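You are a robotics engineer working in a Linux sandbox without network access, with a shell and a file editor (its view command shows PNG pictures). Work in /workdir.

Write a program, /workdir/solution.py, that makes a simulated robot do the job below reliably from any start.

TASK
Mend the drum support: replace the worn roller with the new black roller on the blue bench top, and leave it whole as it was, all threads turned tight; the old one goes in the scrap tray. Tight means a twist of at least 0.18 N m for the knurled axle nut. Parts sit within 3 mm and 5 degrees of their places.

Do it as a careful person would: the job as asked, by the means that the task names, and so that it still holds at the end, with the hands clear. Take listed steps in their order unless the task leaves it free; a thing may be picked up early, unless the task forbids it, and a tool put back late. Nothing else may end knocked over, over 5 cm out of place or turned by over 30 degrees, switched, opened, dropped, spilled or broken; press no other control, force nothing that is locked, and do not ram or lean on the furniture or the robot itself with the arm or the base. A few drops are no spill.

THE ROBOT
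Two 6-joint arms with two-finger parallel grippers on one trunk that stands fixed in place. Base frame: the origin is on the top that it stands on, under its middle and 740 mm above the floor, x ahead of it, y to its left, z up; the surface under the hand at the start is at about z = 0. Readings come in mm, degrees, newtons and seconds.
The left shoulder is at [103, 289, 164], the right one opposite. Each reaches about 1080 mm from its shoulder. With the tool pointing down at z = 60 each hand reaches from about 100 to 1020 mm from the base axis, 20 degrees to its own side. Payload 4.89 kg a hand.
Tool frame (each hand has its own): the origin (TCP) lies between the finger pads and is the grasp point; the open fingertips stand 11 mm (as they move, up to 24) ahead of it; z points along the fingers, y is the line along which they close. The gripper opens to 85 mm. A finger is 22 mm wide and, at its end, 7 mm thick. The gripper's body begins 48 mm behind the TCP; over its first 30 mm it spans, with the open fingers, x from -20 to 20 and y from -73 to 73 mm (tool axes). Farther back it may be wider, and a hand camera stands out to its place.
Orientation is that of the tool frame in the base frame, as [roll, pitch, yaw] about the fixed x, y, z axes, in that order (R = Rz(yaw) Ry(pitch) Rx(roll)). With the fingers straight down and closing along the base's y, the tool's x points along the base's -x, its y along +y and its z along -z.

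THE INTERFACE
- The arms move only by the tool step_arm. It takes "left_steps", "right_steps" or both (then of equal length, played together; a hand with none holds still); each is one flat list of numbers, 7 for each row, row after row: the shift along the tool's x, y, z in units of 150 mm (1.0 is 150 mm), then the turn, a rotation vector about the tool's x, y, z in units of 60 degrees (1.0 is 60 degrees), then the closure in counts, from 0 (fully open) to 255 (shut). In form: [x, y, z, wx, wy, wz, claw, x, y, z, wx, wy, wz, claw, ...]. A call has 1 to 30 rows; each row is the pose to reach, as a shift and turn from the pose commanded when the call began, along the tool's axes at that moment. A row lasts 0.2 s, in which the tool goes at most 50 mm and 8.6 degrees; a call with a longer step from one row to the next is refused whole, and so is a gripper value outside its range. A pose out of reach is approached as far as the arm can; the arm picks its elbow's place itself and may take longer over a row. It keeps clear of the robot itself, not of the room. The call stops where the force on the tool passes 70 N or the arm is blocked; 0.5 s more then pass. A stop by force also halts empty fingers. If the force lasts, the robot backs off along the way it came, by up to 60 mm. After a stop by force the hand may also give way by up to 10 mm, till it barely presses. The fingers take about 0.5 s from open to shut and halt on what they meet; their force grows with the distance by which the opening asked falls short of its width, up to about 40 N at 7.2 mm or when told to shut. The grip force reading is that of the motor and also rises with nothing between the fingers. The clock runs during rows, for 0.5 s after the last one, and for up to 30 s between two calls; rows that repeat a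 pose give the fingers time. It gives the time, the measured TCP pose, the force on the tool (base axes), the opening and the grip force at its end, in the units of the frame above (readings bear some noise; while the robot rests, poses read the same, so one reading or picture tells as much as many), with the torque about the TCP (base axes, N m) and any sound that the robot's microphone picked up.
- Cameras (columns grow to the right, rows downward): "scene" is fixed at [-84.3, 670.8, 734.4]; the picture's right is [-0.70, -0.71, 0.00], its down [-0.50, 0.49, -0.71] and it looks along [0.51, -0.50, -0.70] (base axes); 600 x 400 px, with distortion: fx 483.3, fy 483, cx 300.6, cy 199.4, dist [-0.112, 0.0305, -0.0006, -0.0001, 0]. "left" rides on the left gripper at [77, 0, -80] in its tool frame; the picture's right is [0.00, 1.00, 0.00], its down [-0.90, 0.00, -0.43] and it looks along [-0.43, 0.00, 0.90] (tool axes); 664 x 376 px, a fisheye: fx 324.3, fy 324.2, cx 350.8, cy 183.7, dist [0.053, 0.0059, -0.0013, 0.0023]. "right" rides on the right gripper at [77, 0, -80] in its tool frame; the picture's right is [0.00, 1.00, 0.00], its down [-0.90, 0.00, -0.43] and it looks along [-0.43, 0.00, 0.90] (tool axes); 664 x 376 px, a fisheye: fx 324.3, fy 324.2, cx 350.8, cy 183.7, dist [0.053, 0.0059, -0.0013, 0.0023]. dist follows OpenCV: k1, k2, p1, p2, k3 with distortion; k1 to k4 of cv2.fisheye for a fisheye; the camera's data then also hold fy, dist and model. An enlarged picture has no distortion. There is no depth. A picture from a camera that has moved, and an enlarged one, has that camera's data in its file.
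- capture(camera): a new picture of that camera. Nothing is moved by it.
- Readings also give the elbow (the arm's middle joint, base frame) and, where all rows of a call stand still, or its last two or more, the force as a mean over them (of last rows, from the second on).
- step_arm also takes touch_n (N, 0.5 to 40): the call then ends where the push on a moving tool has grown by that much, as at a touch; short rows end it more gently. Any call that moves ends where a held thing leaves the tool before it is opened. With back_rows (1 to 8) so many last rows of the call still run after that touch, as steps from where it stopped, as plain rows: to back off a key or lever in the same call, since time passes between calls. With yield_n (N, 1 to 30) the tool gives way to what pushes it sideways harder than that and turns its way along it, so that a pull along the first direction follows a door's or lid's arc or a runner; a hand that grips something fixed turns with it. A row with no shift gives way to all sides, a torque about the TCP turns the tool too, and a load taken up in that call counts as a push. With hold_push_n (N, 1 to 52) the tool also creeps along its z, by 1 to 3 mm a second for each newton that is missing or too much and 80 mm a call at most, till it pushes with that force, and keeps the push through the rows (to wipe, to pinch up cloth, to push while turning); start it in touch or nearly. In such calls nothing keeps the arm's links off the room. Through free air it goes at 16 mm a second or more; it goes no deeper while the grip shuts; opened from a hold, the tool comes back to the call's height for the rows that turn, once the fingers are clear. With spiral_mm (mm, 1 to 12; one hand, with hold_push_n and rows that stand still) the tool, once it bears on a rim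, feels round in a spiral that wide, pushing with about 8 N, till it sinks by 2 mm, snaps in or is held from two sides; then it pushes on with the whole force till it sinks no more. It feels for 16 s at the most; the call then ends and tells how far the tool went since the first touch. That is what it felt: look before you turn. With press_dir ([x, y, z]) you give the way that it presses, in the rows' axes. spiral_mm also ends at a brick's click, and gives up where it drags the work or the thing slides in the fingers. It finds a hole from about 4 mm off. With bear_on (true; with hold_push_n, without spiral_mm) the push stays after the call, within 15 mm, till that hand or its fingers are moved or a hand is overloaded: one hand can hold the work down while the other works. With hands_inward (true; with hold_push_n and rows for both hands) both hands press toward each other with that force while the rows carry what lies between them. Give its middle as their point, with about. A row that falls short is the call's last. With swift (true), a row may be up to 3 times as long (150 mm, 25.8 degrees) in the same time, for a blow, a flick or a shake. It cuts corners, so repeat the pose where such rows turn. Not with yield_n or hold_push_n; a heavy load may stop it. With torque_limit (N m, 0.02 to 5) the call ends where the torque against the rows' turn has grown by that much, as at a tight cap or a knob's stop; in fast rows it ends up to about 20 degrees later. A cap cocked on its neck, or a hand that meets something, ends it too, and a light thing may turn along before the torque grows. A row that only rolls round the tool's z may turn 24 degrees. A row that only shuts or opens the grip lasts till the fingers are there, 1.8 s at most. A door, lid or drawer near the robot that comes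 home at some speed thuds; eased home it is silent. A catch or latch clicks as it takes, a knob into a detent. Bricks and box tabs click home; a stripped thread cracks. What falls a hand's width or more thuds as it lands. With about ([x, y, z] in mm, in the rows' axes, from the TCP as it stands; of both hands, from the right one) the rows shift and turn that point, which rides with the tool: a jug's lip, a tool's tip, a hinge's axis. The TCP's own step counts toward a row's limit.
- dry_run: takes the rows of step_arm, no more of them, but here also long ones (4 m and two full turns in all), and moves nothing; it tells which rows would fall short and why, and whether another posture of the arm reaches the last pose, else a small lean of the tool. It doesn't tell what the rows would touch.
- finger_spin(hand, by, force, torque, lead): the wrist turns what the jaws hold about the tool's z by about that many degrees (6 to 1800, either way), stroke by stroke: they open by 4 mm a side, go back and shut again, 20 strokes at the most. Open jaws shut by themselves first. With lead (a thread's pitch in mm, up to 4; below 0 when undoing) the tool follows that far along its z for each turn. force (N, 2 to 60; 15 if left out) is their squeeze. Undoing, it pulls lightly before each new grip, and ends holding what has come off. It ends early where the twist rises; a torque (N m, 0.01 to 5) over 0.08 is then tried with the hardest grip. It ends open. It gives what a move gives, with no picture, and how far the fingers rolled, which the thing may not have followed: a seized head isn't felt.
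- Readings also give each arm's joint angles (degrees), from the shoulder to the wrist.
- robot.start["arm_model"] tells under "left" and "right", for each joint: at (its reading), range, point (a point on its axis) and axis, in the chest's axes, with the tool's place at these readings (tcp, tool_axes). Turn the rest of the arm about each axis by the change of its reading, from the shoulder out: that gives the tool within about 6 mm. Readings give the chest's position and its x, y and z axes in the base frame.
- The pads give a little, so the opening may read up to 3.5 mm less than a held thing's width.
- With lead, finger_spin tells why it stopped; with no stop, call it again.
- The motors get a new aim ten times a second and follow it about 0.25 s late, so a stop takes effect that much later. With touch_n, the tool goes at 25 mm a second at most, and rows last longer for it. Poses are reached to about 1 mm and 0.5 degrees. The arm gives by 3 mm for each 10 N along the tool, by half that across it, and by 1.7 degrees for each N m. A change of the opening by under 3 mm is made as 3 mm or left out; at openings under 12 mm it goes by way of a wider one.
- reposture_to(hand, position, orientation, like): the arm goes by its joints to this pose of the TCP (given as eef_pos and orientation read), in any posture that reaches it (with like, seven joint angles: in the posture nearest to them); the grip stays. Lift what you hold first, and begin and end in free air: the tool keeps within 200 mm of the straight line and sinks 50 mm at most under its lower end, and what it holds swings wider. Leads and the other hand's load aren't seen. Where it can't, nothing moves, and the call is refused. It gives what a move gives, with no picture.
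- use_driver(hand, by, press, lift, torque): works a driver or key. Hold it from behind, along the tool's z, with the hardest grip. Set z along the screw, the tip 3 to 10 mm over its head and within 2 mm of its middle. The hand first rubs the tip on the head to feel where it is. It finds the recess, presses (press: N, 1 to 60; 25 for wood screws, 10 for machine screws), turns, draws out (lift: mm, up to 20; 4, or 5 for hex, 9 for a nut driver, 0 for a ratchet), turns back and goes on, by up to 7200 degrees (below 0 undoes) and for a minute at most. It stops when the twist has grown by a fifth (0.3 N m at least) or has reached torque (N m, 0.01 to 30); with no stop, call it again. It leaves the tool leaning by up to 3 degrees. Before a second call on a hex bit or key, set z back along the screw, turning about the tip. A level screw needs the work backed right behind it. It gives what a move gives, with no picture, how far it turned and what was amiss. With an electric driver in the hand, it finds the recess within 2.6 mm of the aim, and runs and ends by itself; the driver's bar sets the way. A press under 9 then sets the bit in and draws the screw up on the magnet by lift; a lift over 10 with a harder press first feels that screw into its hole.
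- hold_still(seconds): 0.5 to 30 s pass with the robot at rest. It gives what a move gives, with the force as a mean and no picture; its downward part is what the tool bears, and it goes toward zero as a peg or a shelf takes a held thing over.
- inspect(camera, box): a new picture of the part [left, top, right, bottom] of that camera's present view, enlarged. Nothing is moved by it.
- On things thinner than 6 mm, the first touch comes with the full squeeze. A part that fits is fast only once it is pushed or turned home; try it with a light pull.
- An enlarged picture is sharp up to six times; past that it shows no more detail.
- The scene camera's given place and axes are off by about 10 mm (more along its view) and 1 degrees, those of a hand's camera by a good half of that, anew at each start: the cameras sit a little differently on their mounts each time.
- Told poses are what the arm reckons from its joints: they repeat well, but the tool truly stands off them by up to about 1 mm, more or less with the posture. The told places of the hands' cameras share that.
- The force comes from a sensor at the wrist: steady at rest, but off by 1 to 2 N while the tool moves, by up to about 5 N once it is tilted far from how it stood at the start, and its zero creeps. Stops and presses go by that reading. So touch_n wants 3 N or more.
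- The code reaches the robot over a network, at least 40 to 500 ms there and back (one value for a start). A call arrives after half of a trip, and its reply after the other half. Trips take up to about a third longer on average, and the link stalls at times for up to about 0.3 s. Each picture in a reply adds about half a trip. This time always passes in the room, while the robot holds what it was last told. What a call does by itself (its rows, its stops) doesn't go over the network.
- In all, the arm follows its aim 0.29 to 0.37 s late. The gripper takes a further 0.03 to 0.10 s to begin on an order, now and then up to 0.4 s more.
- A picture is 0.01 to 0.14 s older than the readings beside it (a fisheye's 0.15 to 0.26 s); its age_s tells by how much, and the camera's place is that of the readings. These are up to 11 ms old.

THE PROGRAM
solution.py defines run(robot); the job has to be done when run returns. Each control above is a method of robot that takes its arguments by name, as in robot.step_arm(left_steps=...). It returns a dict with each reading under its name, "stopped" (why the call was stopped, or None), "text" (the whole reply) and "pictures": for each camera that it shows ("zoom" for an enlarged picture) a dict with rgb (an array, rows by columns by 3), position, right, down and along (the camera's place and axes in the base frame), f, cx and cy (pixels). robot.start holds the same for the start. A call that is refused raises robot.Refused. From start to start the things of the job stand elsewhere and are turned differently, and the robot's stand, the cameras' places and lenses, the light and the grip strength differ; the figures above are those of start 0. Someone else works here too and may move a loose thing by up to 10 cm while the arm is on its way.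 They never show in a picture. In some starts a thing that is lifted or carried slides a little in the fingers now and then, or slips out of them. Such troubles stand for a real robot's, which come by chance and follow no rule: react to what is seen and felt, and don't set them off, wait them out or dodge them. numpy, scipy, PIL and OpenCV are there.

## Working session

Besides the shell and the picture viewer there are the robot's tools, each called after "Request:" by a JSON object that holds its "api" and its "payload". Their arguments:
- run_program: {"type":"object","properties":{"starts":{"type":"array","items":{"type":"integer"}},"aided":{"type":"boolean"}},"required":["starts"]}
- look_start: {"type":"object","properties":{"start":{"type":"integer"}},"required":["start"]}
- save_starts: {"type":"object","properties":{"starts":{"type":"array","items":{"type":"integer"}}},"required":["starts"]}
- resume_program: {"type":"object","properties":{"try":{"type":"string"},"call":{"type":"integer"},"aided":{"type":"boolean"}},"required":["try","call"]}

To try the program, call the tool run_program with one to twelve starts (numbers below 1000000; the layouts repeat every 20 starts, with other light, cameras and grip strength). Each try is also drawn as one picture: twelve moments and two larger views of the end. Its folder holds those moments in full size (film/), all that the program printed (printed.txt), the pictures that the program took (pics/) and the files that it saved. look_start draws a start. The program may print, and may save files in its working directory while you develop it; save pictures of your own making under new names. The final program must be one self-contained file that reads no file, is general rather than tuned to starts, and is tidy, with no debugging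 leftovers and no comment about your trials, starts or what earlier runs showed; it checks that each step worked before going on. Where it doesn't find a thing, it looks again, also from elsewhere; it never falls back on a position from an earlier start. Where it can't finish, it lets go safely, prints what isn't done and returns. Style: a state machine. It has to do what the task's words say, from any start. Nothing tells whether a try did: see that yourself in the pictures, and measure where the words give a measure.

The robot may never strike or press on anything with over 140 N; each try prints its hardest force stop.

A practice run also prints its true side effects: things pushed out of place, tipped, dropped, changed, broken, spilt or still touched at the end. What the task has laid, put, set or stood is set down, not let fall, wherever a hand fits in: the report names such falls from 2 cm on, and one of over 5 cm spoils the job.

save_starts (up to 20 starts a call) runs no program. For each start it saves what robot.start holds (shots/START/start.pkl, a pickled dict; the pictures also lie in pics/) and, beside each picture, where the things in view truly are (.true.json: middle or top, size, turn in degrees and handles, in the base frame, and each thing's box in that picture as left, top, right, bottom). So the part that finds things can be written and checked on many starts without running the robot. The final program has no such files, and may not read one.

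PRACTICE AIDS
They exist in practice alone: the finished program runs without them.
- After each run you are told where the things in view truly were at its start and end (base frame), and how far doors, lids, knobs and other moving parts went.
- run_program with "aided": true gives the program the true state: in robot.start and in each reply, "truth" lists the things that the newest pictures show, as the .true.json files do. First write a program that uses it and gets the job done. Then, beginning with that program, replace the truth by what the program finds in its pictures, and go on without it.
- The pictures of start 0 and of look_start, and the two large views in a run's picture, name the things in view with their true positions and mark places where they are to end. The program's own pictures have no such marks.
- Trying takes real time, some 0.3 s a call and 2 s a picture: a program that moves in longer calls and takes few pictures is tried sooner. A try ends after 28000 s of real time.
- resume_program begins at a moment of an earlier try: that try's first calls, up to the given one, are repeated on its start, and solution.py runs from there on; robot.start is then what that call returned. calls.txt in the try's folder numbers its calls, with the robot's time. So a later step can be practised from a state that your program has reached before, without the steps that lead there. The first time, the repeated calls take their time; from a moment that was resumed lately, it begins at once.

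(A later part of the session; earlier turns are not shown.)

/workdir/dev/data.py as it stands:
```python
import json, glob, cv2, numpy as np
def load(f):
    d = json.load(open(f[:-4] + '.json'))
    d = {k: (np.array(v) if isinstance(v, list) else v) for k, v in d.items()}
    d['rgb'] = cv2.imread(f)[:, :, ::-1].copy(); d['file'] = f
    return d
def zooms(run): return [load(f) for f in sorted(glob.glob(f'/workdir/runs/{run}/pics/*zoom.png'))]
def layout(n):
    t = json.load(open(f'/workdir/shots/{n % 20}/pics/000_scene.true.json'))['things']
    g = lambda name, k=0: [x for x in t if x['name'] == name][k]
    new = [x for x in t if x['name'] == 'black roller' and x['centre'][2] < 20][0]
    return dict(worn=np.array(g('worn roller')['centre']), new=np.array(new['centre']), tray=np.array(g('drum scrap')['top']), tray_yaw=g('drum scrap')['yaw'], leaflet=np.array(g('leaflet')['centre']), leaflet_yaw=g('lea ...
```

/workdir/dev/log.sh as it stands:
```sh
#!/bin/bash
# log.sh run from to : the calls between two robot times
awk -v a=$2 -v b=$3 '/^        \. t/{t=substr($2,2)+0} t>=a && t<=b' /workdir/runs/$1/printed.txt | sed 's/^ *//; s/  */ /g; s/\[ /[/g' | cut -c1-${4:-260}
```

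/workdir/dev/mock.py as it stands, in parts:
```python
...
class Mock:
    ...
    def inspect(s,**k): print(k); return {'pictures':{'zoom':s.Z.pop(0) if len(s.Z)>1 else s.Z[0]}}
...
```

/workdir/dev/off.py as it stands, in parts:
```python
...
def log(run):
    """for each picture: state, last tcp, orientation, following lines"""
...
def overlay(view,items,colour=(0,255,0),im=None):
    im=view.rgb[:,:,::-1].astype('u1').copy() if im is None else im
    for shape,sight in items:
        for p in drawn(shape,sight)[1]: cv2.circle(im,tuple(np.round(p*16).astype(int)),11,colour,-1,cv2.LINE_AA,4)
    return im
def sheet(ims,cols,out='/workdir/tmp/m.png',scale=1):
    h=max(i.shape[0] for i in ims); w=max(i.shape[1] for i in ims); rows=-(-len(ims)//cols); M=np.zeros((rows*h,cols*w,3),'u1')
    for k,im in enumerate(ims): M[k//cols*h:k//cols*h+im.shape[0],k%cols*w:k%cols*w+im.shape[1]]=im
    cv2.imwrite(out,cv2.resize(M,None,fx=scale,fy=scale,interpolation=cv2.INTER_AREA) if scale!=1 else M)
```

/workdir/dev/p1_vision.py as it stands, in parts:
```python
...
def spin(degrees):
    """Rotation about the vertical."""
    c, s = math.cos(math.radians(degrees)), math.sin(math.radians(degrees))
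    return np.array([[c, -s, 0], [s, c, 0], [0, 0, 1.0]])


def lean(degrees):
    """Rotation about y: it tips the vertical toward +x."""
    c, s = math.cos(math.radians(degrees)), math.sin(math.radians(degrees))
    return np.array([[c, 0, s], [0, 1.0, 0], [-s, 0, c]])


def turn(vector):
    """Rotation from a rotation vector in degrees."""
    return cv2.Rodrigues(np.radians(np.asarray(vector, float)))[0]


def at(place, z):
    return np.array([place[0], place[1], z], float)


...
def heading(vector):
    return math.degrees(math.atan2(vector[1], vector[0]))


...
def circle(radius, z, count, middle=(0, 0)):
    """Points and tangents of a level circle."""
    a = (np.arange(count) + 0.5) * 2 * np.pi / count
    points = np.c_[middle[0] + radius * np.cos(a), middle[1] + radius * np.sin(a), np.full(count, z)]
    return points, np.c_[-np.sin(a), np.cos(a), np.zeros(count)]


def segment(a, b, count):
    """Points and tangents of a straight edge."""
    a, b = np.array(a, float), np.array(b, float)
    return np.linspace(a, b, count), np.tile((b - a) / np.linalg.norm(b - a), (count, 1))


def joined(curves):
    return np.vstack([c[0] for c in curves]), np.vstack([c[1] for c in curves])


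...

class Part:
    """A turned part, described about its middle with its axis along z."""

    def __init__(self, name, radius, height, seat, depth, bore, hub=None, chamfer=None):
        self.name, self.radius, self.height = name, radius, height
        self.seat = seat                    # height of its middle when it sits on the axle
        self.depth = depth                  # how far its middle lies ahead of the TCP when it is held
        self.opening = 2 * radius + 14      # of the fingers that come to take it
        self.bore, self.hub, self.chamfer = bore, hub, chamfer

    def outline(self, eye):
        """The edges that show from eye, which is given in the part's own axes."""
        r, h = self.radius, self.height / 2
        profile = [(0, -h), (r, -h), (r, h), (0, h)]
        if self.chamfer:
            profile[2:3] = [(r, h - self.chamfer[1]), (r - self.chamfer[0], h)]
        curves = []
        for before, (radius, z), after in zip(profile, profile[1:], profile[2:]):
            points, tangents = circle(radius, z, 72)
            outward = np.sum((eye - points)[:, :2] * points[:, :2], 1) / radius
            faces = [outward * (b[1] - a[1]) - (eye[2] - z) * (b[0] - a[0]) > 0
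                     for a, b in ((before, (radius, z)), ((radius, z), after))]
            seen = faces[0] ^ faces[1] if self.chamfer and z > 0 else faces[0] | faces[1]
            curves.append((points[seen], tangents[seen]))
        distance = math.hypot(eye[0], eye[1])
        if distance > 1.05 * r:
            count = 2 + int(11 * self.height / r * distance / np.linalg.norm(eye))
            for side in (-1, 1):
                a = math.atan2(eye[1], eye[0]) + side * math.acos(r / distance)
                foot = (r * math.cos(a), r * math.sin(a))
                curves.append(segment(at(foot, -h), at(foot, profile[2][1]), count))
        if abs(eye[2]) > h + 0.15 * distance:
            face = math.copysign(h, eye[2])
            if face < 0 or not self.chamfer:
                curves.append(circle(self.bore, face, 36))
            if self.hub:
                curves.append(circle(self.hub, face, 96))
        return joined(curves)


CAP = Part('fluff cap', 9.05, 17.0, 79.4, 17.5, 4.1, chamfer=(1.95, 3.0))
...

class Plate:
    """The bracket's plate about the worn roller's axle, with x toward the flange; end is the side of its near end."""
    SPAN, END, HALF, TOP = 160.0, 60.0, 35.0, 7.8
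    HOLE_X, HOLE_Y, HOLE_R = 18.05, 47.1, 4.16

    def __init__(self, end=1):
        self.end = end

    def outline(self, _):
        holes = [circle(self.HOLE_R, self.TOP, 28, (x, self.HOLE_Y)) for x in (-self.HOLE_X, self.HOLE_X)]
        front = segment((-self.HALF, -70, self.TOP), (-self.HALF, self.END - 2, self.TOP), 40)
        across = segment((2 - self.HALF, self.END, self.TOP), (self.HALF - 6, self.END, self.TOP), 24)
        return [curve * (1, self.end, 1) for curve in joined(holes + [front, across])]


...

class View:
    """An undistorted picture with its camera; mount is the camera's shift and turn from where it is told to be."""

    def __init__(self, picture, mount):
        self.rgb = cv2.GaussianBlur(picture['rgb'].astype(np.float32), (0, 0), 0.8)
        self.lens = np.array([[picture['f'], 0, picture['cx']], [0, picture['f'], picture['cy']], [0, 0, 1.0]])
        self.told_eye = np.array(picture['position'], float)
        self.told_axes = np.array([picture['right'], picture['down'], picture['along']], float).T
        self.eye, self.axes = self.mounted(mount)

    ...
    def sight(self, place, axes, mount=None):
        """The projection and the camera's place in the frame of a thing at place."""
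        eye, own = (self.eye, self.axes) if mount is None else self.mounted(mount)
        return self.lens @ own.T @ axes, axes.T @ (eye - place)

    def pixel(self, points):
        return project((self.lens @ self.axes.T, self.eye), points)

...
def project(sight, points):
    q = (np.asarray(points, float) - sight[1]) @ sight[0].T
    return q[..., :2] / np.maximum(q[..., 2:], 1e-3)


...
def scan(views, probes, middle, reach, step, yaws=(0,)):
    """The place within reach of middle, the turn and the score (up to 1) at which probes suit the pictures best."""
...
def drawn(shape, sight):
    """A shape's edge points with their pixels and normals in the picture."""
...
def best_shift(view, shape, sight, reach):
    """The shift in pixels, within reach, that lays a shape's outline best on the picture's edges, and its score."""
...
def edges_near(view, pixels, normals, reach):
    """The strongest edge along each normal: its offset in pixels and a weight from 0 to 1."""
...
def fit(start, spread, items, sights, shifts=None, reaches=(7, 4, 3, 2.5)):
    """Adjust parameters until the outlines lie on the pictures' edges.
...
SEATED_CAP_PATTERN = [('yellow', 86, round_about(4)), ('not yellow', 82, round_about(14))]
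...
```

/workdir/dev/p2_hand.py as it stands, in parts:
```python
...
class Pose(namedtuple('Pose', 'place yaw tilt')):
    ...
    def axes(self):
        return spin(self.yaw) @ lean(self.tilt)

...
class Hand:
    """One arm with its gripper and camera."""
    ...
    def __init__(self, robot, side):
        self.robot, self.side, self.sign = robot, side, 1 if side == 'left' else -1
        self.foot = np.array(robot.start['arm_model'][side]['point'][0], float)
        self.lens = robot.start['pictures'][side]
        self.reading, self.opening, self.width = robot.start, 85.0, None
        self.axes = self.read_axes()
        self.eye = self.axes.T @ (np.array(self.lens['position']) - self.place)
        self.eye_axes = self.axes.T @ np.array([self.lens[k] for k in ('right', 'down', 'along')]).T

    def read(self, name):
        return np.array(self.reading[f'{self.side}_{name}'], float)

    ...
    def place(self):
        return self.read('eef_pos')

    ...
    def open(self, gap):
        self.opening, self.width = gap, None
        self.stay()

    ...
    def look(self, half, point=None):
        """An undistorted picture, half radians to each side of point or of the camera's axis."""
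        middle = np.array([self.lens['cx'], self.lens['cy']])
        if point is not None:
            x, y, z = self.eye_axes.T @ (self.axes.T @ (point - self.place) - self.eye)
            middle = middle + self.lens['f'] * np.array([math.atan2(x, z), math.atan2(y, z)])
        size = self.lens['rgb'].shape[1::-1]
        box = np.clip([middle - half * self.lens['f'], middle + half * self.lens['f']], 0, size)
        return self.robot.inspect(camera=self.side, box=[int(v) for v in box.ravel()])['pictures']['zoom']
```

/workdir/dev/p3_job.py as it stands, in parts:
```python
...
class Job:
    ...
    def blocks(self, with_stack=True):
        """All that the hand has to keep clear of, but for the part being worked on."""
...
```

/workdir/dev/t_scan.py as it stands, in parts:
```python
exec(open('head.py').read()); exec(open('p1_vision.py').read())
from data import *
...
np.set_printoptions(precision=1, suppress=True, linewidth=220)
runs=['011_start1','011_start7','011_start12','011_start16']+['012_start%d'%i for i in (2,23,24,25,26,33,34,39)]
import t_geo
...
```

View /workdir/tmp/m.png

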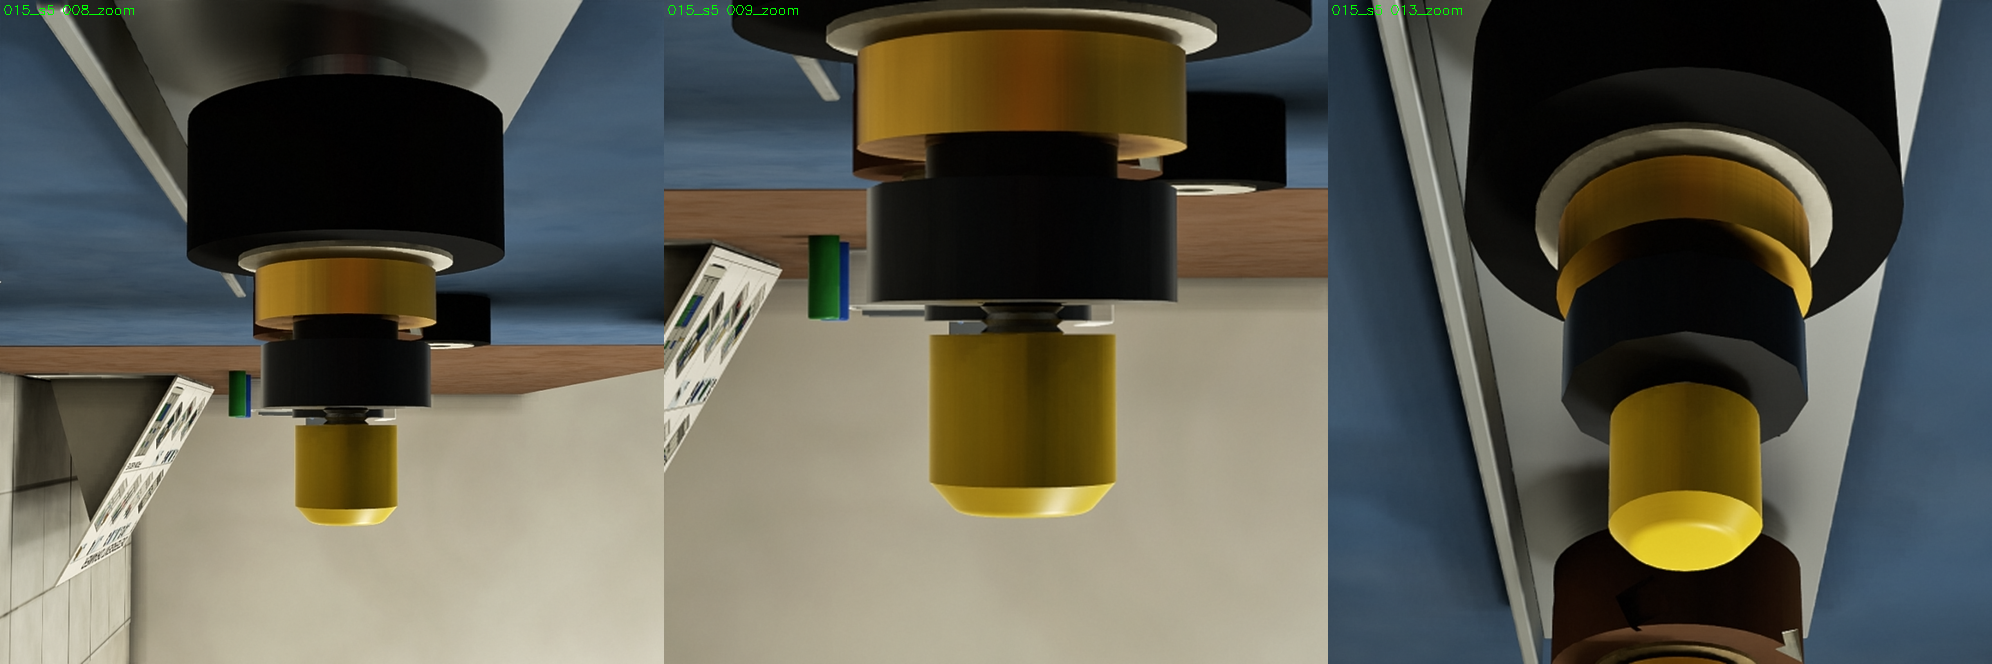

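```bash
cd /workdir/dev; cat > t2.py <<'E'
from off import *
P,mount=log('014_start0'); PL=Plate()
print(mount)
for d in P[2:7]:
    v=View(load(d['file']),mount); print(d['p'],d['o'],v.told_eye)
    s=lambda x:[v.sight(at(x,0),spin(x[2]))]
    x,q=fit([253.2,149,0],(15,15,4),[(v,PL)],s); 
    s=lambda x:[v.sight(at(x,CAP.seat),np.eye(3))]
    y,r=fit([253.2,149],(15,15),[(v,CAP)],s); print('   ',x,q,y,r)
    A=Rotation.from_euler('xyz',d['o'],degrees=True).as_matrix()
    print('    eye in tool',A.T@(v.told_eye-d['p']))
E
python t2.py; ./log.sh 014_start0 12 31
```

```text
[ 3.08 -3.81 -2.35 -0.57  0.25 -0.41]
[256.5  98.6 215. ] [ 179.8    0.  -179.9] [180.   97.6 295.6]
    [253.21 149.01   0.04] [np.float32(1.0)] [253.16 149.  ] [np.float32(1.0)]
    eye in tool [ 76.5   -0.59 -80.6 ]
[255.4 144.4 135.3] [180.    0.3  80. ] [269.3 220.  215.3]
    [253.61 149.18   0.17] [np.float32(0.95)] [253.16 149.06] [np.float32(1.0)]
    eye in tool [ 76.45   0.56 -80.4 ]
[256.6 143.4 134.6] [-179.9   -0.2 -110. ] [230.1  71.  215.3]
    [253.21 148.96   0.06] [np.float32(0.73333335)] [253.02 149.23] [np.float32(1.0)]
    eye in tool [ 77.38  -0.   -80.43]
[256.  143.8 135.2] [-179.9    0.   179.9] [179.3 143.3 215.7]
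    [253.26 149.     0.07] [np.float32(1.0)] [253.22 148.96] [np.float32(1.0)]
    eye in tool [ 76.7   -0.77 -80.5 ]
[253.  149.7 135.2] [-179.9    0.   180. ] [176.4 149.3 215.8]
    [253.24 149.08   0.05] [np.float32(1.0)] [253.25 149.03] [np.float32(1.0)]
    eye in tool [ 76.6   -0.54 -80.6 ]
. t12.1 n8 p[359.7 -29.9 359.6] o[179.9 -12.1 -179.9] F[-0.4 0.4 0.7] T[-0.08 -0.05 0.04] g85.1 j38 
# picture scrap tray [158.0, -222.0, 14.0] y-60 t0
bracket [256. 64. 0.] 0.0 0.93
leaflet [414. 176. 0.] 0.0 1.0
tray [160. -226. 0.] -62.5 0.92
new roller [329. 304. 0.] 0.91
== calibrate None 12.1
. t15.7 n8 p[256.5 98.6 215. ] o[179.8 0. -179.9] F[-0.1 -0.3 0.4] T[0.04 0. 0. ] g85.1 j38 
# picture 
. t20.0 n14 p[255.4 144.4 135.3] o[180. 0.3 80. ] F[-0.1 -0.4 0.2] T[0.06 0. 0.01] g85.1 j-69 
# picture 
. t26.1 n23 p[256.6 143.4 134.6] o[-179.9 -0.2 -110. ] F[0. -0.1 0.1] T[0.01 0. 0. ] g85.1 j101 
# picture 
. t29.8 n10 p[256. 143.8 135.2] o[-179.9 0. 179.9] F[0.1 0. 0.5] T[0.01 0.01 -0.01] g85.1 j31 
# picture 
calibrated [1.27 1.69 -1. 0.87 0.99 -0.07 253.11 148.57 0.05] [3.08 -3.81 -2.35 -0.57 0.25 -0.41 253.2 149.04 0.02] [1. 1. 1. 1. 1. 0.96 0.73 1. ]
bracket [256. 68. 0.] 0.0 0.95
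leaflet [414. 182. 0.] 0.0 0.99
tray [162. -224. 0.] -62.5 0.92
new roller [327.5 310. 0. ] 0.91
== choose None 29.8
== take_off fluff cap 29.8
```

```bash
cd /workdir/dev; cat > t3.py <<'E'
from off import *
P,mount=log('014_start0')
c,s=math.cos(math.radians(25.4)),math.sin(math.radians(25.4))
for d in P:
    p=load(d['file']); C=np.array([p['right'],p['down'],p['along']]).T
    A=Rotation.from_euler('xyz',d['o'],degrees=True).as_matrix()
    rel=A.T@C
    print(d['p'],d['o'],'base offset',p['position']-d['p']-A@[77,0,-80],'tool',A.T@(p['position']-d['p'])-[77,0,-80], Rotation.from_matrix(rel@np.array([[0,-c,-s],[1,0,0],[0,-s,c]]).T).as_rotvec(degrees=True))
E
python t3.py
```

```text
[350.2 190.3 381.1] [ 179.8  -12.1 -179.9] base offset [ 0.12 -0.62  0.34] tool [-0.04 -0.62 -0.36] [ 0.1  -0.16 -0.1 ]
[359.7 -29.9 359.6] [ 179.9  -12.1 -179.9] base offset [ 0.22 -0.36  0.34] tool [-0.14 -0.36 -0.38] [ 0.08 -0.12 -0.08]
[256.5  98.6 215. ] [ 179.8    0.  -179.9] base offset [ 0.5  -0.59  0.6 ] tool [-0.5  -0.59 -0.6 ] [-0.02 -0.16 -0.1 ]
[255.4 144.4 135.3] [180.    0.3  80. ] base offset [ 0.46 -0.64  0.4 ] tool [-0.55  0.56 -0.4 ] [-0.07 -0.12 -0.13]
[256.6 143.4 134.6] [-179.9   -0.2 -110. ] base offset [-0.13 -0.35  0.43] tool [ 0.38 -0.   -0.43] [ 0.08 -0.12 -0.02]
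[256.  143.8 135.2] [-179.9    0.   179.9] base offset [ 0.3  -0.77  0.5 ] tool [-0.3  -0.77 -0.5 ] [-0.   -0.16 -0.15]
[253.  149.7 135.2] [-179.9    0.   180. ] base offset [ 0.4  -0.54  0.6 ] tool [-0.4  -0.54 -0.6 ] [ 0.02 -0.16 -0.06]
[253.3 149.1 134.9] [-179.9    0.  -180. ] base offset [ 0.   -0.74  0.3 ] tool [ 0.   -0.74 -0.3 ] [ 0.01 -0.16 -0.07]
[253.  149.1 135.1] [-180.    0.  180.] base offset [ 0.2 -0.8  0.2] tool [-0.2 -0.8 -0.2] [-0.02 -0.25 -0.07]
[252.8 149.  134.8] [-179.8    0.   -45.9] base offset [ 0.12 -0.61  0.7 ] tool [ 0.52  0.34 -0.7 ] [ 0.05  0.01 -0.12]
[254.3 148.8 134.8] [-179.9    0.1  179.9] base offset [ 0.24 -0.57  0.73] tool [-0.24 -0.58 -0.73] [-0.02 -0.14 -0.1 ]
[252.7 148.6 135.1] [-179.9    0.1  179.9] base offset [ 0.64 -0.47  0.63] tool [-0.64 -0.47 -0.63] [-0.02 -0.13 -0.09]
[253.2 148.5 134.4] [-179.9    0.1  179.9] base offset [ 0.84 -0.67  0.53] tool [-0.84 -0.67 -0.53] [-0.04 -0.14 -0.1 ]
[252.9 148.8 135.3] [-179.9    0.1  179.9] base offset [ 0.24 -0.67  0.43] tool [-0.24 -0.67 -0.43] [ 0.   -0.13 -0.1 ]
[ 162.1 -224.   134.9] [ 179.9    0.  -120. ] base offset [ 0.48 -0.35  0.7 ] tool [ 0.06 -0.59 -0.7 ] [ 0.03 -0.1  -0.07]
[ 161.8 -222.9  135.4] [ 179.9   -2.  -120. ] base offset [ 0.26 -0.7   0.16] tool [ 0.49 -0.58 -0.15] [ 0.04 -0.08 -0.08]
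[327.2 309.  134.1] [-179.9   -0.2  179.9] base offset [ 0.32 -0.57  0.53] tool [-0.32 -0.57 -0.53] [-0.07 -0.17 -0.14]
[253.1 148.8 134.6] [-179.9   -0.2  180. ] base offset [ 0.52 -0.74  0.33] tool [-0.52 -0.74 -0.33] [ 0.03 -0.12 -0.06]
[253.3 148.  135.2] [ 180.    -0.1 -180. ] base offset [ 0.36 -0.2   0.67] tool [-0.36 -0.2  -0.67] [ 0.03 -0.18 -0.06]
[353.5 -50.9 134.9] [ 180.    -0.1 -180. ] base offset [ 0.46 -0.6   0.47] tool [-0.46 -0.6  -0.47] [ 0.07 -0.16 -0.08]
[253.5 148.6 134.9] [ 180.    -0.1 -180. ] base offset [ 0.36 -0.6   0.47] tool [-0.36 -0.6  -0.47] [-0.01 -0.19 -0.06]
[253.4 148.5 135.2] [ 180.    -0.1 -180. ] base offset [ 0.26 -0.5   0.47] tool [-0.26 -0.5  -0.47] [ 0.   -0.19 -0.06]
[353.7 148.4 134.9] [ 180.    -0.1 -180. ] base offset [ 0.26 -0.6   0.57] tool [-0.26 -0.6  -0.57] [ 0.   -0.19 -0.05]
[253.1 148.5 134.8] [ 180.    -0.1 -180. ] base offset [ 0.36 -0.5   0.57] tool [-0.36 -0.5  -0.57] [ 0.03 -0.17 -0.05]
```

```bash
cd /workdir/dev; python - <<'E'
s=open('p1_vision.py').read()
a=s.index("class Part:"); b=s.index("class Plate:")
s=s[:a]+'''class Part:
    """A turned part, described about its middle with its axis along z."""

    def __init__(self, name, profile, bore, seat, depth, closed=False):
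        self.name, self.bore, self.closed = name, bore, closed
        self.radius, self.height = np.max(profile, 0)
        self.profile = np.array(profile) - (0, self.height / 2)     # corners (radius, z) from the bottom up
        self.seat = seat                        # height of its middle when it sits on the axle
        self.depth = depth                      # how far its middle lies ahead of the TCP when it is held
        self.opening = 2 * self.radius + 14     # of the fingers that come to take it

    def outline(self, eye):
        """Points and tangents of the edges that show from eye, which is given in the part's own axes."""
        radii, levels = self.profile.T
        curves = [circle(radius, z, 72) for radius, z in self.profile] + [circle(self.bore, levels[0], 36)]
        if not self.closed:
            curves.append(circle(self.bore, levels[-1], 36))
        distance = math.hypot(eye[0], eye[1])
        for (radius, low), (upper, high) in zip(self.profile, self.profile[1:]):
            if radius == upper and distance > 1.05 * radius:
                count = int(11 * (high - low) / radius * distance / np.linalg.norm(eye))
                for side in (-1, 1):
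                    foot = spin(heading(eye) + side * math.degrees(math.acos(radius / distance))) @ (radius, 0, 0)
                    curves.append(segment(at(foot, low), at(foot, high), count))
        points, tangents = joined(curves)
        rays = (eye - points) / np.linalg.norm(eye - points, axis=1, keepdims=True)
        way = points + np.geomspace(0.3, 30, 12)[:, None, None] * rays
        solid = np.interp(way[..., 2], levels + 1e-6 * np.arange(len(levels)), radii, 0, 0)
        seen = (np.hypot(way[..., 0], way[..., 1]) > solid - 0.02).all(0)
        return points[seen], tangents[seen]


ROLLER = [(19, 0), (19, 1), (28, 1), (28, 25), (19, 25), (19, 26)]
CAP = Part('fluff cap', [(9, 0), (9, 14.5), (6.9, 17.4)], 4.1, 79.3, 17.5, closed=True)
NUT = Part('knurled nut', [(9.3, 0), (9.3, 4), (14.7, 4), (14.7, 15)], 4.3, 59.9, 19.0)
RING = Part('keeper ring', [(16, 0), (16, 9)], 4.3, 48.0, 20.5)
WORN = Part('worn roller', ROLLER, 6.3, 29.0, 13.0)
NEW = Part('new roller', ROLLER, 6.3, 29.0, 13.0)


'''+s[b:]
open('p1_vision.py','w').write(s)
s=open('p2_hand.py').read()
s=s.replace('''        return self.robot.inspect(camera=self.side, box=[int(v) for v in box.ravel()])['pictures']['zoom']
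''','''        picture = self.robot.inspect(camera=self.side, box=[int(v) for v in box.ravel()])['pictures']['zoom']
        # The camera's place is reckoned from the TCP's, so that what it sees is in the frame that the hand moves in.
        return {**picture, 'position': self.place + camera_axes(picture) @ self.eye_axes.T @ self.eye}
''').replace("self.axes.T @ np.array([self.lens[k] for k in ('right', 'down', 'along')]).T","self.axes.T @ camera_axes(self.lens)")
open('p2_hand.py','w').write(s)
s=open('p1_vision.py').read()
s=s.replace("np.array([picture['right'], picture['down'], picture['along']], float).T","camera_axes(picture)")
s=s.replace('''class View:
''','''def camera_axes(picture):
    return np.array([picture['right'], picture['down'], picture['along']], float).T


class View:
''')
open('p1_vision.py','w').write(s)
E
cat >> off.py <<'E'
import pickle
def pic(run,d):
    """the picture as the program would have it"""
    p=load(d['file']); j=json.load(open(f'/workdir/runs/{run}/pics/000_left.json'))
    st=pickle.load(open('/workdir/shots/%d/start.pkl'%(int(run.split('start')[1])%20),'rb'))
    e0=camera_axes(j).T@(np.array(j['position'])-st['left_eef_pos'])
    p['position']=d['p']+camera_axes(p)@e0
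    return p
def calib(views,place,yaw=0):
    PL=Plate(); items=[(v,s) for s in (CAP,PL) for v in views]
    sights=lambda x:[v.sight(at(x[6:8],CAP.seat*(s is CAP)),spin(x[8]),x[:6]) for v,s in items]
    start,spread=[0]*6+[*place[:2],yaw],(6,6,6,.7,.7,.7,15,15,4)
    caps=[scan([v],SEATED_CAP_PATTERN,place,45,1)[0] for v in views]
    sh=[v.pixel(at(c,84))-v.pixel(at(place,84)) for v,c in zip(views,caps)]
    rough,_=fit(start,spread,items[:len(views)],sights,sh,())
    sh=[best_shift(v,s,g,30 if s is CAP else 60)[0] for (v,s),g in zip(items,sights(rough))]
    return fit(rough,spread,items,sights,sh,(10,7,4,3,2.5))
E
cat > t1.py <<'E'
from off import *
run='014_start0'; P,mount=log(run); ims=[]
x,q=calib([View(pic(run,d),np.zeros(6)) for d in P[2:6]],np.array([256,144,0.])); print(x,np.array(q)); mount=x[:6]; axle=x[6:8]
for d in P:
  v=View(pic(run,d),mount)
  for l in d['after']:
    ps=[q for q in (CAP,NUT,RING,WORN,NEW) if q.name in l]
    if not ps or l.startswith('new roller'): continue
    part=ps[0]; a=np.array([float(v) for v in re.search(r'\[(.*?)\]',l)[1].split()])
    if l.startswith('grip'):
        A=Rotation.from_euler('xyz',d['o'],degrees=True).as_matrix()@Hand.FLIP
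        S=lambda x:[v.sight(d['p']+A@x[:3],A@lean(x[3]))]; x0=[0,0,-part.depth,0]; sp=(6,1,3,8)
    elif l.startswith('on axle'):
        S=lambda x:[v.sight(x[:3]+at(axle,part.seat),turn([x[3],x[4],0]))]; x0=[0,0,0,0,0]; sp=(3,3,3,3,3)
    elif l.startswith('standing'):
        S=lambda x:[v.sight(x[:3]+at(a,part.height/2+4*(part is WORN)),turn([x[3],x[4],0]))]; x0=[0,0,0,0,0]; sp=(3,3,3,3,3)
    else: continue
    x,q=fit(x0,sp,[(v,part)],S,[best_shift(v,part,S(np.array(x0,float))[0],30)[0]],(10,7,4,3,2.5)); s=S(x)[0]
    print(l[:24].ljust(24),x,np.round(q,2),d['truth'][:60] if l.startswith('grip') else '', (d['p']+A@x[:3]) if l.startswith('grip') else '')
    im=overlay(v,[(part,s)])
    c=project(s,np.zeros(3)).astype(int); r=int(part.radius*v.lens[0,0]/np.linalg.norm(s[1])*1.15)+15
    im=im[max(0,c[1]-r):c[1]+r,max(0,c[0]-r):c[0]+r]; ims.append(cv2.resize(im,(330,330*im.shape[0]//im.shape[1]),interpolation=cv2.INTER_CUBIC))
sheet([(255*(i/255.)**.7).astype('u1') for i in ims],6)
E
python t1.py
```

```text
[  4.21  -4.59  -2.74  -0.62   0.15  -0.17 252.87 149.8   -0.24] [0.82 0.75 0.75 0.73 1.   0.96 0.73 1.  ]
on axle fluff cap [-0.12 [-0.47  0.02  0.5  -0.01 -0.8 ] [0.74]  
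grip fluff cap [  1.83   [  1.02  -0.12 -19.2   -0.25] [0.82]  fluff cap [252.0, 149.0, 117.0] y-90 t0 [254.32 148.94 115.7 ]
on axle knurled nut [ 0. [-0.57 -0.06  0.94  0.56  0.07] [0.88]  
grip knurled nut [  0.24 [  0.1   -0.07 -17.77   0.03] [0.91]  keeper ring [252.0, 149.0, 48.0] y-90 t0; keeper ring [252. [252.83 149.16 117.03]
on axle keeper ring [-0. [-0.26 -0.44  0.93 -0.1  -0.07] [0.89]  
grip keeper ring [ -0.04 [ -0.87   0.05 -20.14   0.11] [0.95]  keeper ring [252.0, 149.0, 114.0] y-90 t1; black roller [25 [251.87 148.62 114.96]
on axle worn roller [-0. [-0.63 -0.53  0.97  0.   -0.11] [0.93]  
grip worn roller [  0.2  [ -0.96   0.19 -11.54  -0.07] [0.92]  worn roller [252.0, 149.0, 123.0] y-90 t1 [251.96 148.97 123.75]
standing worn roller [ 1 [-0.82  1.01  1.49 -0.41  0.02] [0.98]  
standing new roller [327 [-0.64  0.63  0.95  0.09 -0.19] [0.98]  
grip new roller [ -0.5   [ -1.21   0.01 -11.69  -0.29] [0.96]  black roller [252.0, 149.0, 122.0] y-157 t0 [251.85 148.79 122.92]
on axle new roller [-0.3 [-0.56 -0.58  0.99 -0.12 -0.19] [0.96]  
standing keeper ring [35 [ 0.15  0.95  1.07 -0.18 -0.31] [0.94]  
grip keeper ring [ -0.76 [ -1.32   0.03 -18.98  -0.37] [0.94]  keeper ring [252.0, 149.0, 115.0] y-90 t0 [252.14 148.63 115.93]
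on axle keeper ring [ 0. [ 0.35 -0.75  1.02 -0.14 -1.  ] [0.75]  
standing knurled nut [35 [-2.82  1.03  0.42  0.11 -0.15] [0.97]  
grip knurled nut [  1.16 [ -1.05   0.18 -17.43  -0.4 ] [0.8]  knurled axle nut [252.0, 149.0, 117.0] y-76 t2 [252.02 148.68 117.37]
```

View /workdir/tmp/m.png

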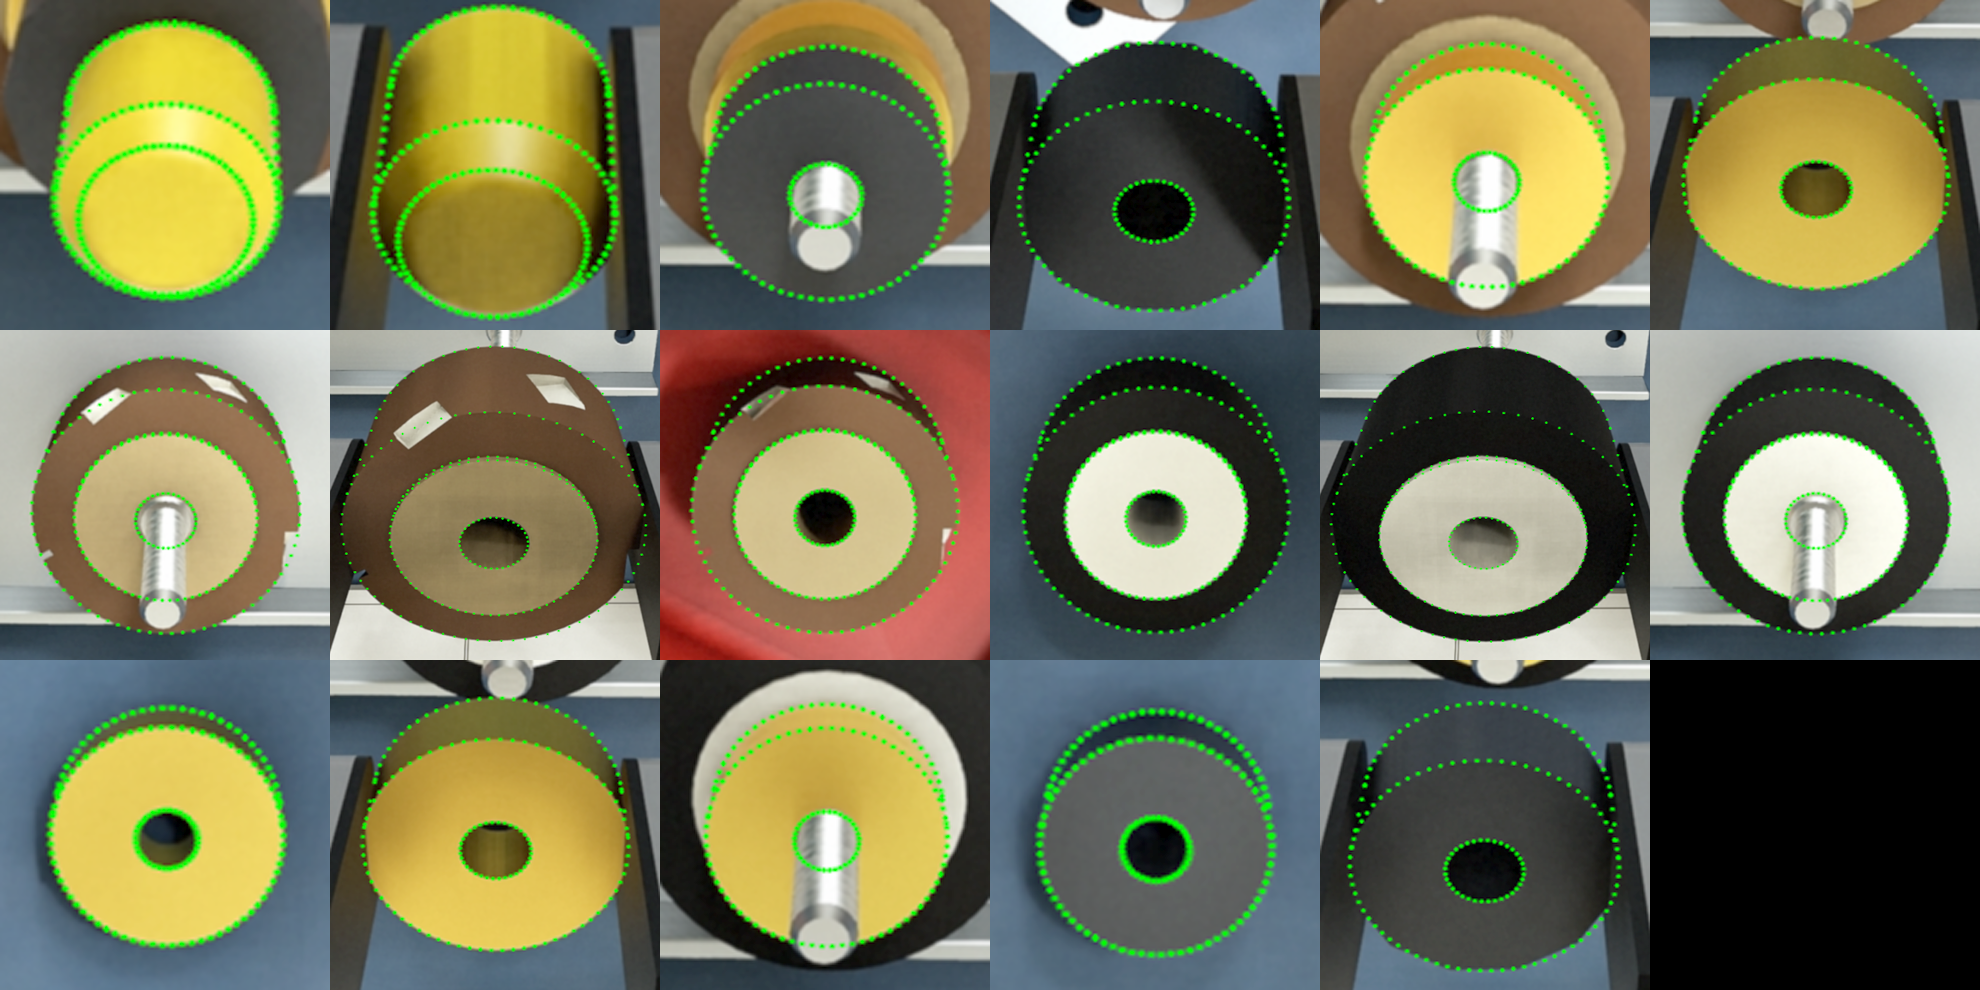

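```bash
cd /workdir/dev; sed -i 's/160.0, 60.0, 35.0, 7.8/160.0, 60.0, 35.0, 7.0/' p1_vision.py; python - <<'E'
s=open('p1_vision.py').read()
s=s.replace('''class Plate:
''','''class Pinched:
    """A part between the fingers, whose pads spoil the edges beside them."""

    def __init__(self, part):
        self.part = part

    def outline(self, eye):
        points, tangents = self.part.outline(eye)
        free = np.abs(points[:, 1]) < 0.8 * self.part.radius
        return points[free], tangents[free]


class Plate:
''')
open('p1_vision.py','w').write(s)
E
cat > t_geo.py <<'E'
from off import *
runs=['011_start1','011_start7','011_start12','011_start16']+['012_start%d'%i for i in (2,23,24,25,26,33,34,39)]
PL=Plate(); cal={}
for run in runs:
    L=layout(int(run.split('start')[1])); views=[View(p,np.zeros(6)) for p in zooms(run)[2:6]]
    x,q=calib(views,at(L['worn'],0)+[5,-8,0]); items=[(v,s) for v in views for s in (PL,CAP,WORN,NUT)]
    def sights(x,items=items): return [v.sight(at(x[6:8],0 if s is PL else s.seat),spin(x[8]),x[:6]) for v,s in items]
    cal[run]=(x,items,sights)
names=['END','HALF','TOP','HOLE_X','HOLE_Y','HOLE_R','capseat','shoulder','topr','caph','nutseat']
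def setg(g):
    for n,v in zip(names[:6],g): setattr(PL,n,v)
    CAP.seat=g[6]; CAP.profile=np.array([(9,0),(9,g[7]),(g[8],g[9])])-(0,g[9]/2); NUT.seat=g[10]
g=np.array([PL.END,PL.HALF,PL.TOP,PL.HOLE_X,PL.HOLE_Y,PL.HOLE_R,CAP.seat,14.5,6.9,17.4,NUT.seat])
for it,reach in enumerate((5,4,3,3,3)):
    H=np.diag([.01,.01,.01,.01,.01,.01,.01,.1,.1,1e3,.1]); b=np.zeros(len(g)); blocks=[]; rs=[]
    for run,(x,items,sights) in cal.items():
        setg(g); marks=[]
        for (v,s),sg in zip(items,sights(x)):
            P,px,n=drawn(s,sg); o,w=edges_near(v,px,n,reach)
            if s is WORN: w=w*(np.hypot(*P[:,:2].T)>27)
            if s is NUT: w=w*(np.hypot(*P[:,:2].T)>14)
            marks.append((px+o[:,None]*n,n,w))
        def mis(x,g):
            setg(g); out=[]
            for (v,s),sg,m in zip(items,sights(x),marks):
                px=drawn(s,sg)[1]
                if len(px)!=len(m[0]): px=px[np.argmin(np.linalg.norm(px[None]-m[0][:,None],axis=2),1)]
                out.append(np.sum((px-m[0])*m[1],1))
            return np.concatenate(out)
        r=mis(x,g); w=np.concatenate([m[2] for m in marks])/(1+(r/(0.4*reach))**2)**2
        Jx=np.array([mis(x+1e-4*d,g)-r for d in np.eye(9)]).T/1e-4; Jg=np.array([mis(x,g+1e-4*d)-r for d in np.eye(len(g))]).T/1e-4
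        ok=(np.abs(Jx).max(1)<200)&(np.abs(Jg).max(1)<200); w=w*ok
        A=Jx.T*w@Jx+np.eye(9)*.05; B=Jx.T*w@Jg; Ai=np.linalg.inv(A)
        H+=Jg.T*w@Jg-B.T@Ai@B; b+=Jg.T*w@r-B.T@Ai@(Jx.T*w@r); blocks.append((x,Ai,B,Jx.T*w@r)); rs.append(np.sqrt((w*r*r).sum()/w.sum()))
    dg=-np.linalg.solve(H,b); g=g+dg
    for x,Ai,B,c in blocks: x-=Ai@(c+B@dg)
    print(g,np.mean(rs))
for run,(x,items,sights) in cal.items(): print(run,x[:6],x[6:8]-layout(int(run.split('start')[1]))['worn'][:2],round(x[8],2))
E
python t_geo.py
```

```text
[59.88 34.92  7.47 18.04 47.09  4.16 79.46 14.2   6.95 17.5  60.14] 0.6061052392352366
[59.88 34.91  7.53 18.04 47.09  4.16 79.48 14.18  7.   17.58 60.27] 0.5553670026055993
[59.88 34.91  7.55 18.04 47.1   4.16 79.44 14.22  7.05 17.59 60.31] 0.42872065830245365
[59.89 34.92  7.56 18.04 47.1   4.16 79.42 14.23  7.08 17.58 60.31] 0.41159535650735496
[59.89 34.92  7.56 18.04 47.11  4.16 79.41 14.23  7.09 17.56 60.3 ] 0.40640567123289045
011_start1 [-1.59  2.91  4.81  0.03  0.3   0.87] [-0.19  0.32] -0.42
011_start7 [-3.43  2.29  2.86  0.45  1.86 -4.09] [-0.1  -0.43] 4.11
011_start12 [ 12.44   7.14 -11.91   0.37  -4.77   8.86] [-0.21 -0.04] -10.3
011_start16 [16.03  5.76  5.21 -0.12 -4.22  9.09] [-0.05  0.12] -9.73
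012_start2 [11.74  9.95 11.96 -0.21 -4.04  8.54] [-0.18 -0.59] -9.35
012_start23 [ 6.8   2.48 -2.47  0.32 -3.21  7.51] [0.14 0.11] -8.27
012_start24 [-6.33 -0.65 -1.67  0.18  2.61 -6.55] [ 0.85 -0.11] 7.29
012_start25 [-7.82 -0.08  5.6  -0.34  2.99 -6.82] [0.13 0.17] 7.46
012_start26 [-13.21   0.15   8.18  -0.19   4.35  -9.18] [0.37 0.44] 10.53
012_start33 [ 8.44 -3.37 -5.59  0.72 -1.23  2.96] [-0.47  0.75] -3.56
012_start34 [ 9.78  0.16  6.22  0.19 -2.79  5.37] [ 0.2  -0.61] -6.18
012_start39 [17.65  3.88  5.66  0.4  -5.61 12.95] [-0.06 -0.42] -14.78
```

```bash
cd /workdir/dev; sed -i 's/160.0, 60.0, 35.0, 7.0/160.0, 59.9, 34.9, 7.4/; s/18.05, 47.1, 4.16/18.0, 47.1, 4.15/; s/\[(9, 0), (9, 14.5), (6.9, 17.4)\], 4.1, 79.3/[(9, 0), (9, 14.25), (7.05, 17.5)], 4.1, 79.35/; s/4.3, 59.9, 19.0/4.3, 60.0, 19.0/' p1_vision.py; sed -i 's/    x,q=fit(x0,sp,\[(v,part)\],S,\[best_shift(v,part,/    sh=Pinched(part) if l.startswith("grip") else part\n    x,q=fit(x0,sp,[(v,sh)],S,[best_shift(v,sh,/' t1.py; python t1.py
```

```text
[  4.25  -4.44  -2.26  -0.56   0.13  -0.15 252.86 149.78  -0.28] [0.84 0.78 0.76 0.73 1.   0.95 0.73 1.  ]
on axle fluff cap [-0.12 [-0.36  0.03  0.29  0.02 -0.44] [0.73]  
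grip fluff cap [  1.83   [  1.98  -0.07 -20.62   0.95] [0.75]  fluff cap [252.0, 149.0, 117.0] y-90 t0 [255.28 149.   114.28]
on axle knurled nut [ 0. [-0.42 -0.05  0.42  0.53  0.16] [0.88]  
grip knurled nut [  0.24 [  0.11  -0.07 -18.     0.19] [0.97]  keeper ring [252.0, 149.0, 48.0] y-90 t0; keeper ring [252. [252.82 149.17 116.8 ]
on axle keeper ring [-0. [-0.12 -0.43  0.5  -0.09  0.01] [0.89]  
grip keeper ring [ -0.04 [ -0.8    0.05 -20.41   0.32] [1.]  keeper ring [252.0, 149.0, 114.0] y-90 t1; black roller [25 [251.94 148.62 114.69]
on axle worn roller [-0. [-0.5  -0.52  0.53  0.   -0.03] [0.93]  
grip worn roller [  0.2  [ -0.78   0.2  -11.94   0.01] [0.94]  worn roller [252.0, 149.0, 123.0] y-90 t1 [252.14 148.98 123.35]
standing worn roller [ 1 [-0.76  1.09  1.03 -0.47  0.04] [0.98]  
standing new roller [327 [-0.54  0.61  0.51  0.08 -0.13] [0.98]  
grip new roller [ -0.5   [ -0.98   0.   -12.14  -0.22] [0.98]  black roller [252.0, 149.0, 122.0] y-157 t0 [252.08 148.78 122.47]
on axle new roller [-0.3 [-0.43 -0.58  0.53 -0.13 -0.13] [0.96]  
standing keeper ring [35 [ 0.22  0.93  0.68 -0.19 -0.22] [0.94]  
grip keeper ring [ -0.76 [ -1.23   0.03 -19.28  -0.16] [1.]  keeper ring [252.0, 149.0, 115.0] y-90 t0 [252.24 148.63 115.62]
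on axle keeper ring [ 0. [ 0.48 -0.75  0.59 -0.1  -1.  ] [0.75]  
standing knurled nut [35 [-2.76  1.    0.06  0.07 -0.05] [0.99]  
grip knurled nut [  1.16 [ -0.83   0.19 -17.87  -0.35] [0.88]  knurled axle nut [252.0, 149.0, 117.0] y-76 t2 [252.23 148.69 116.93]
```

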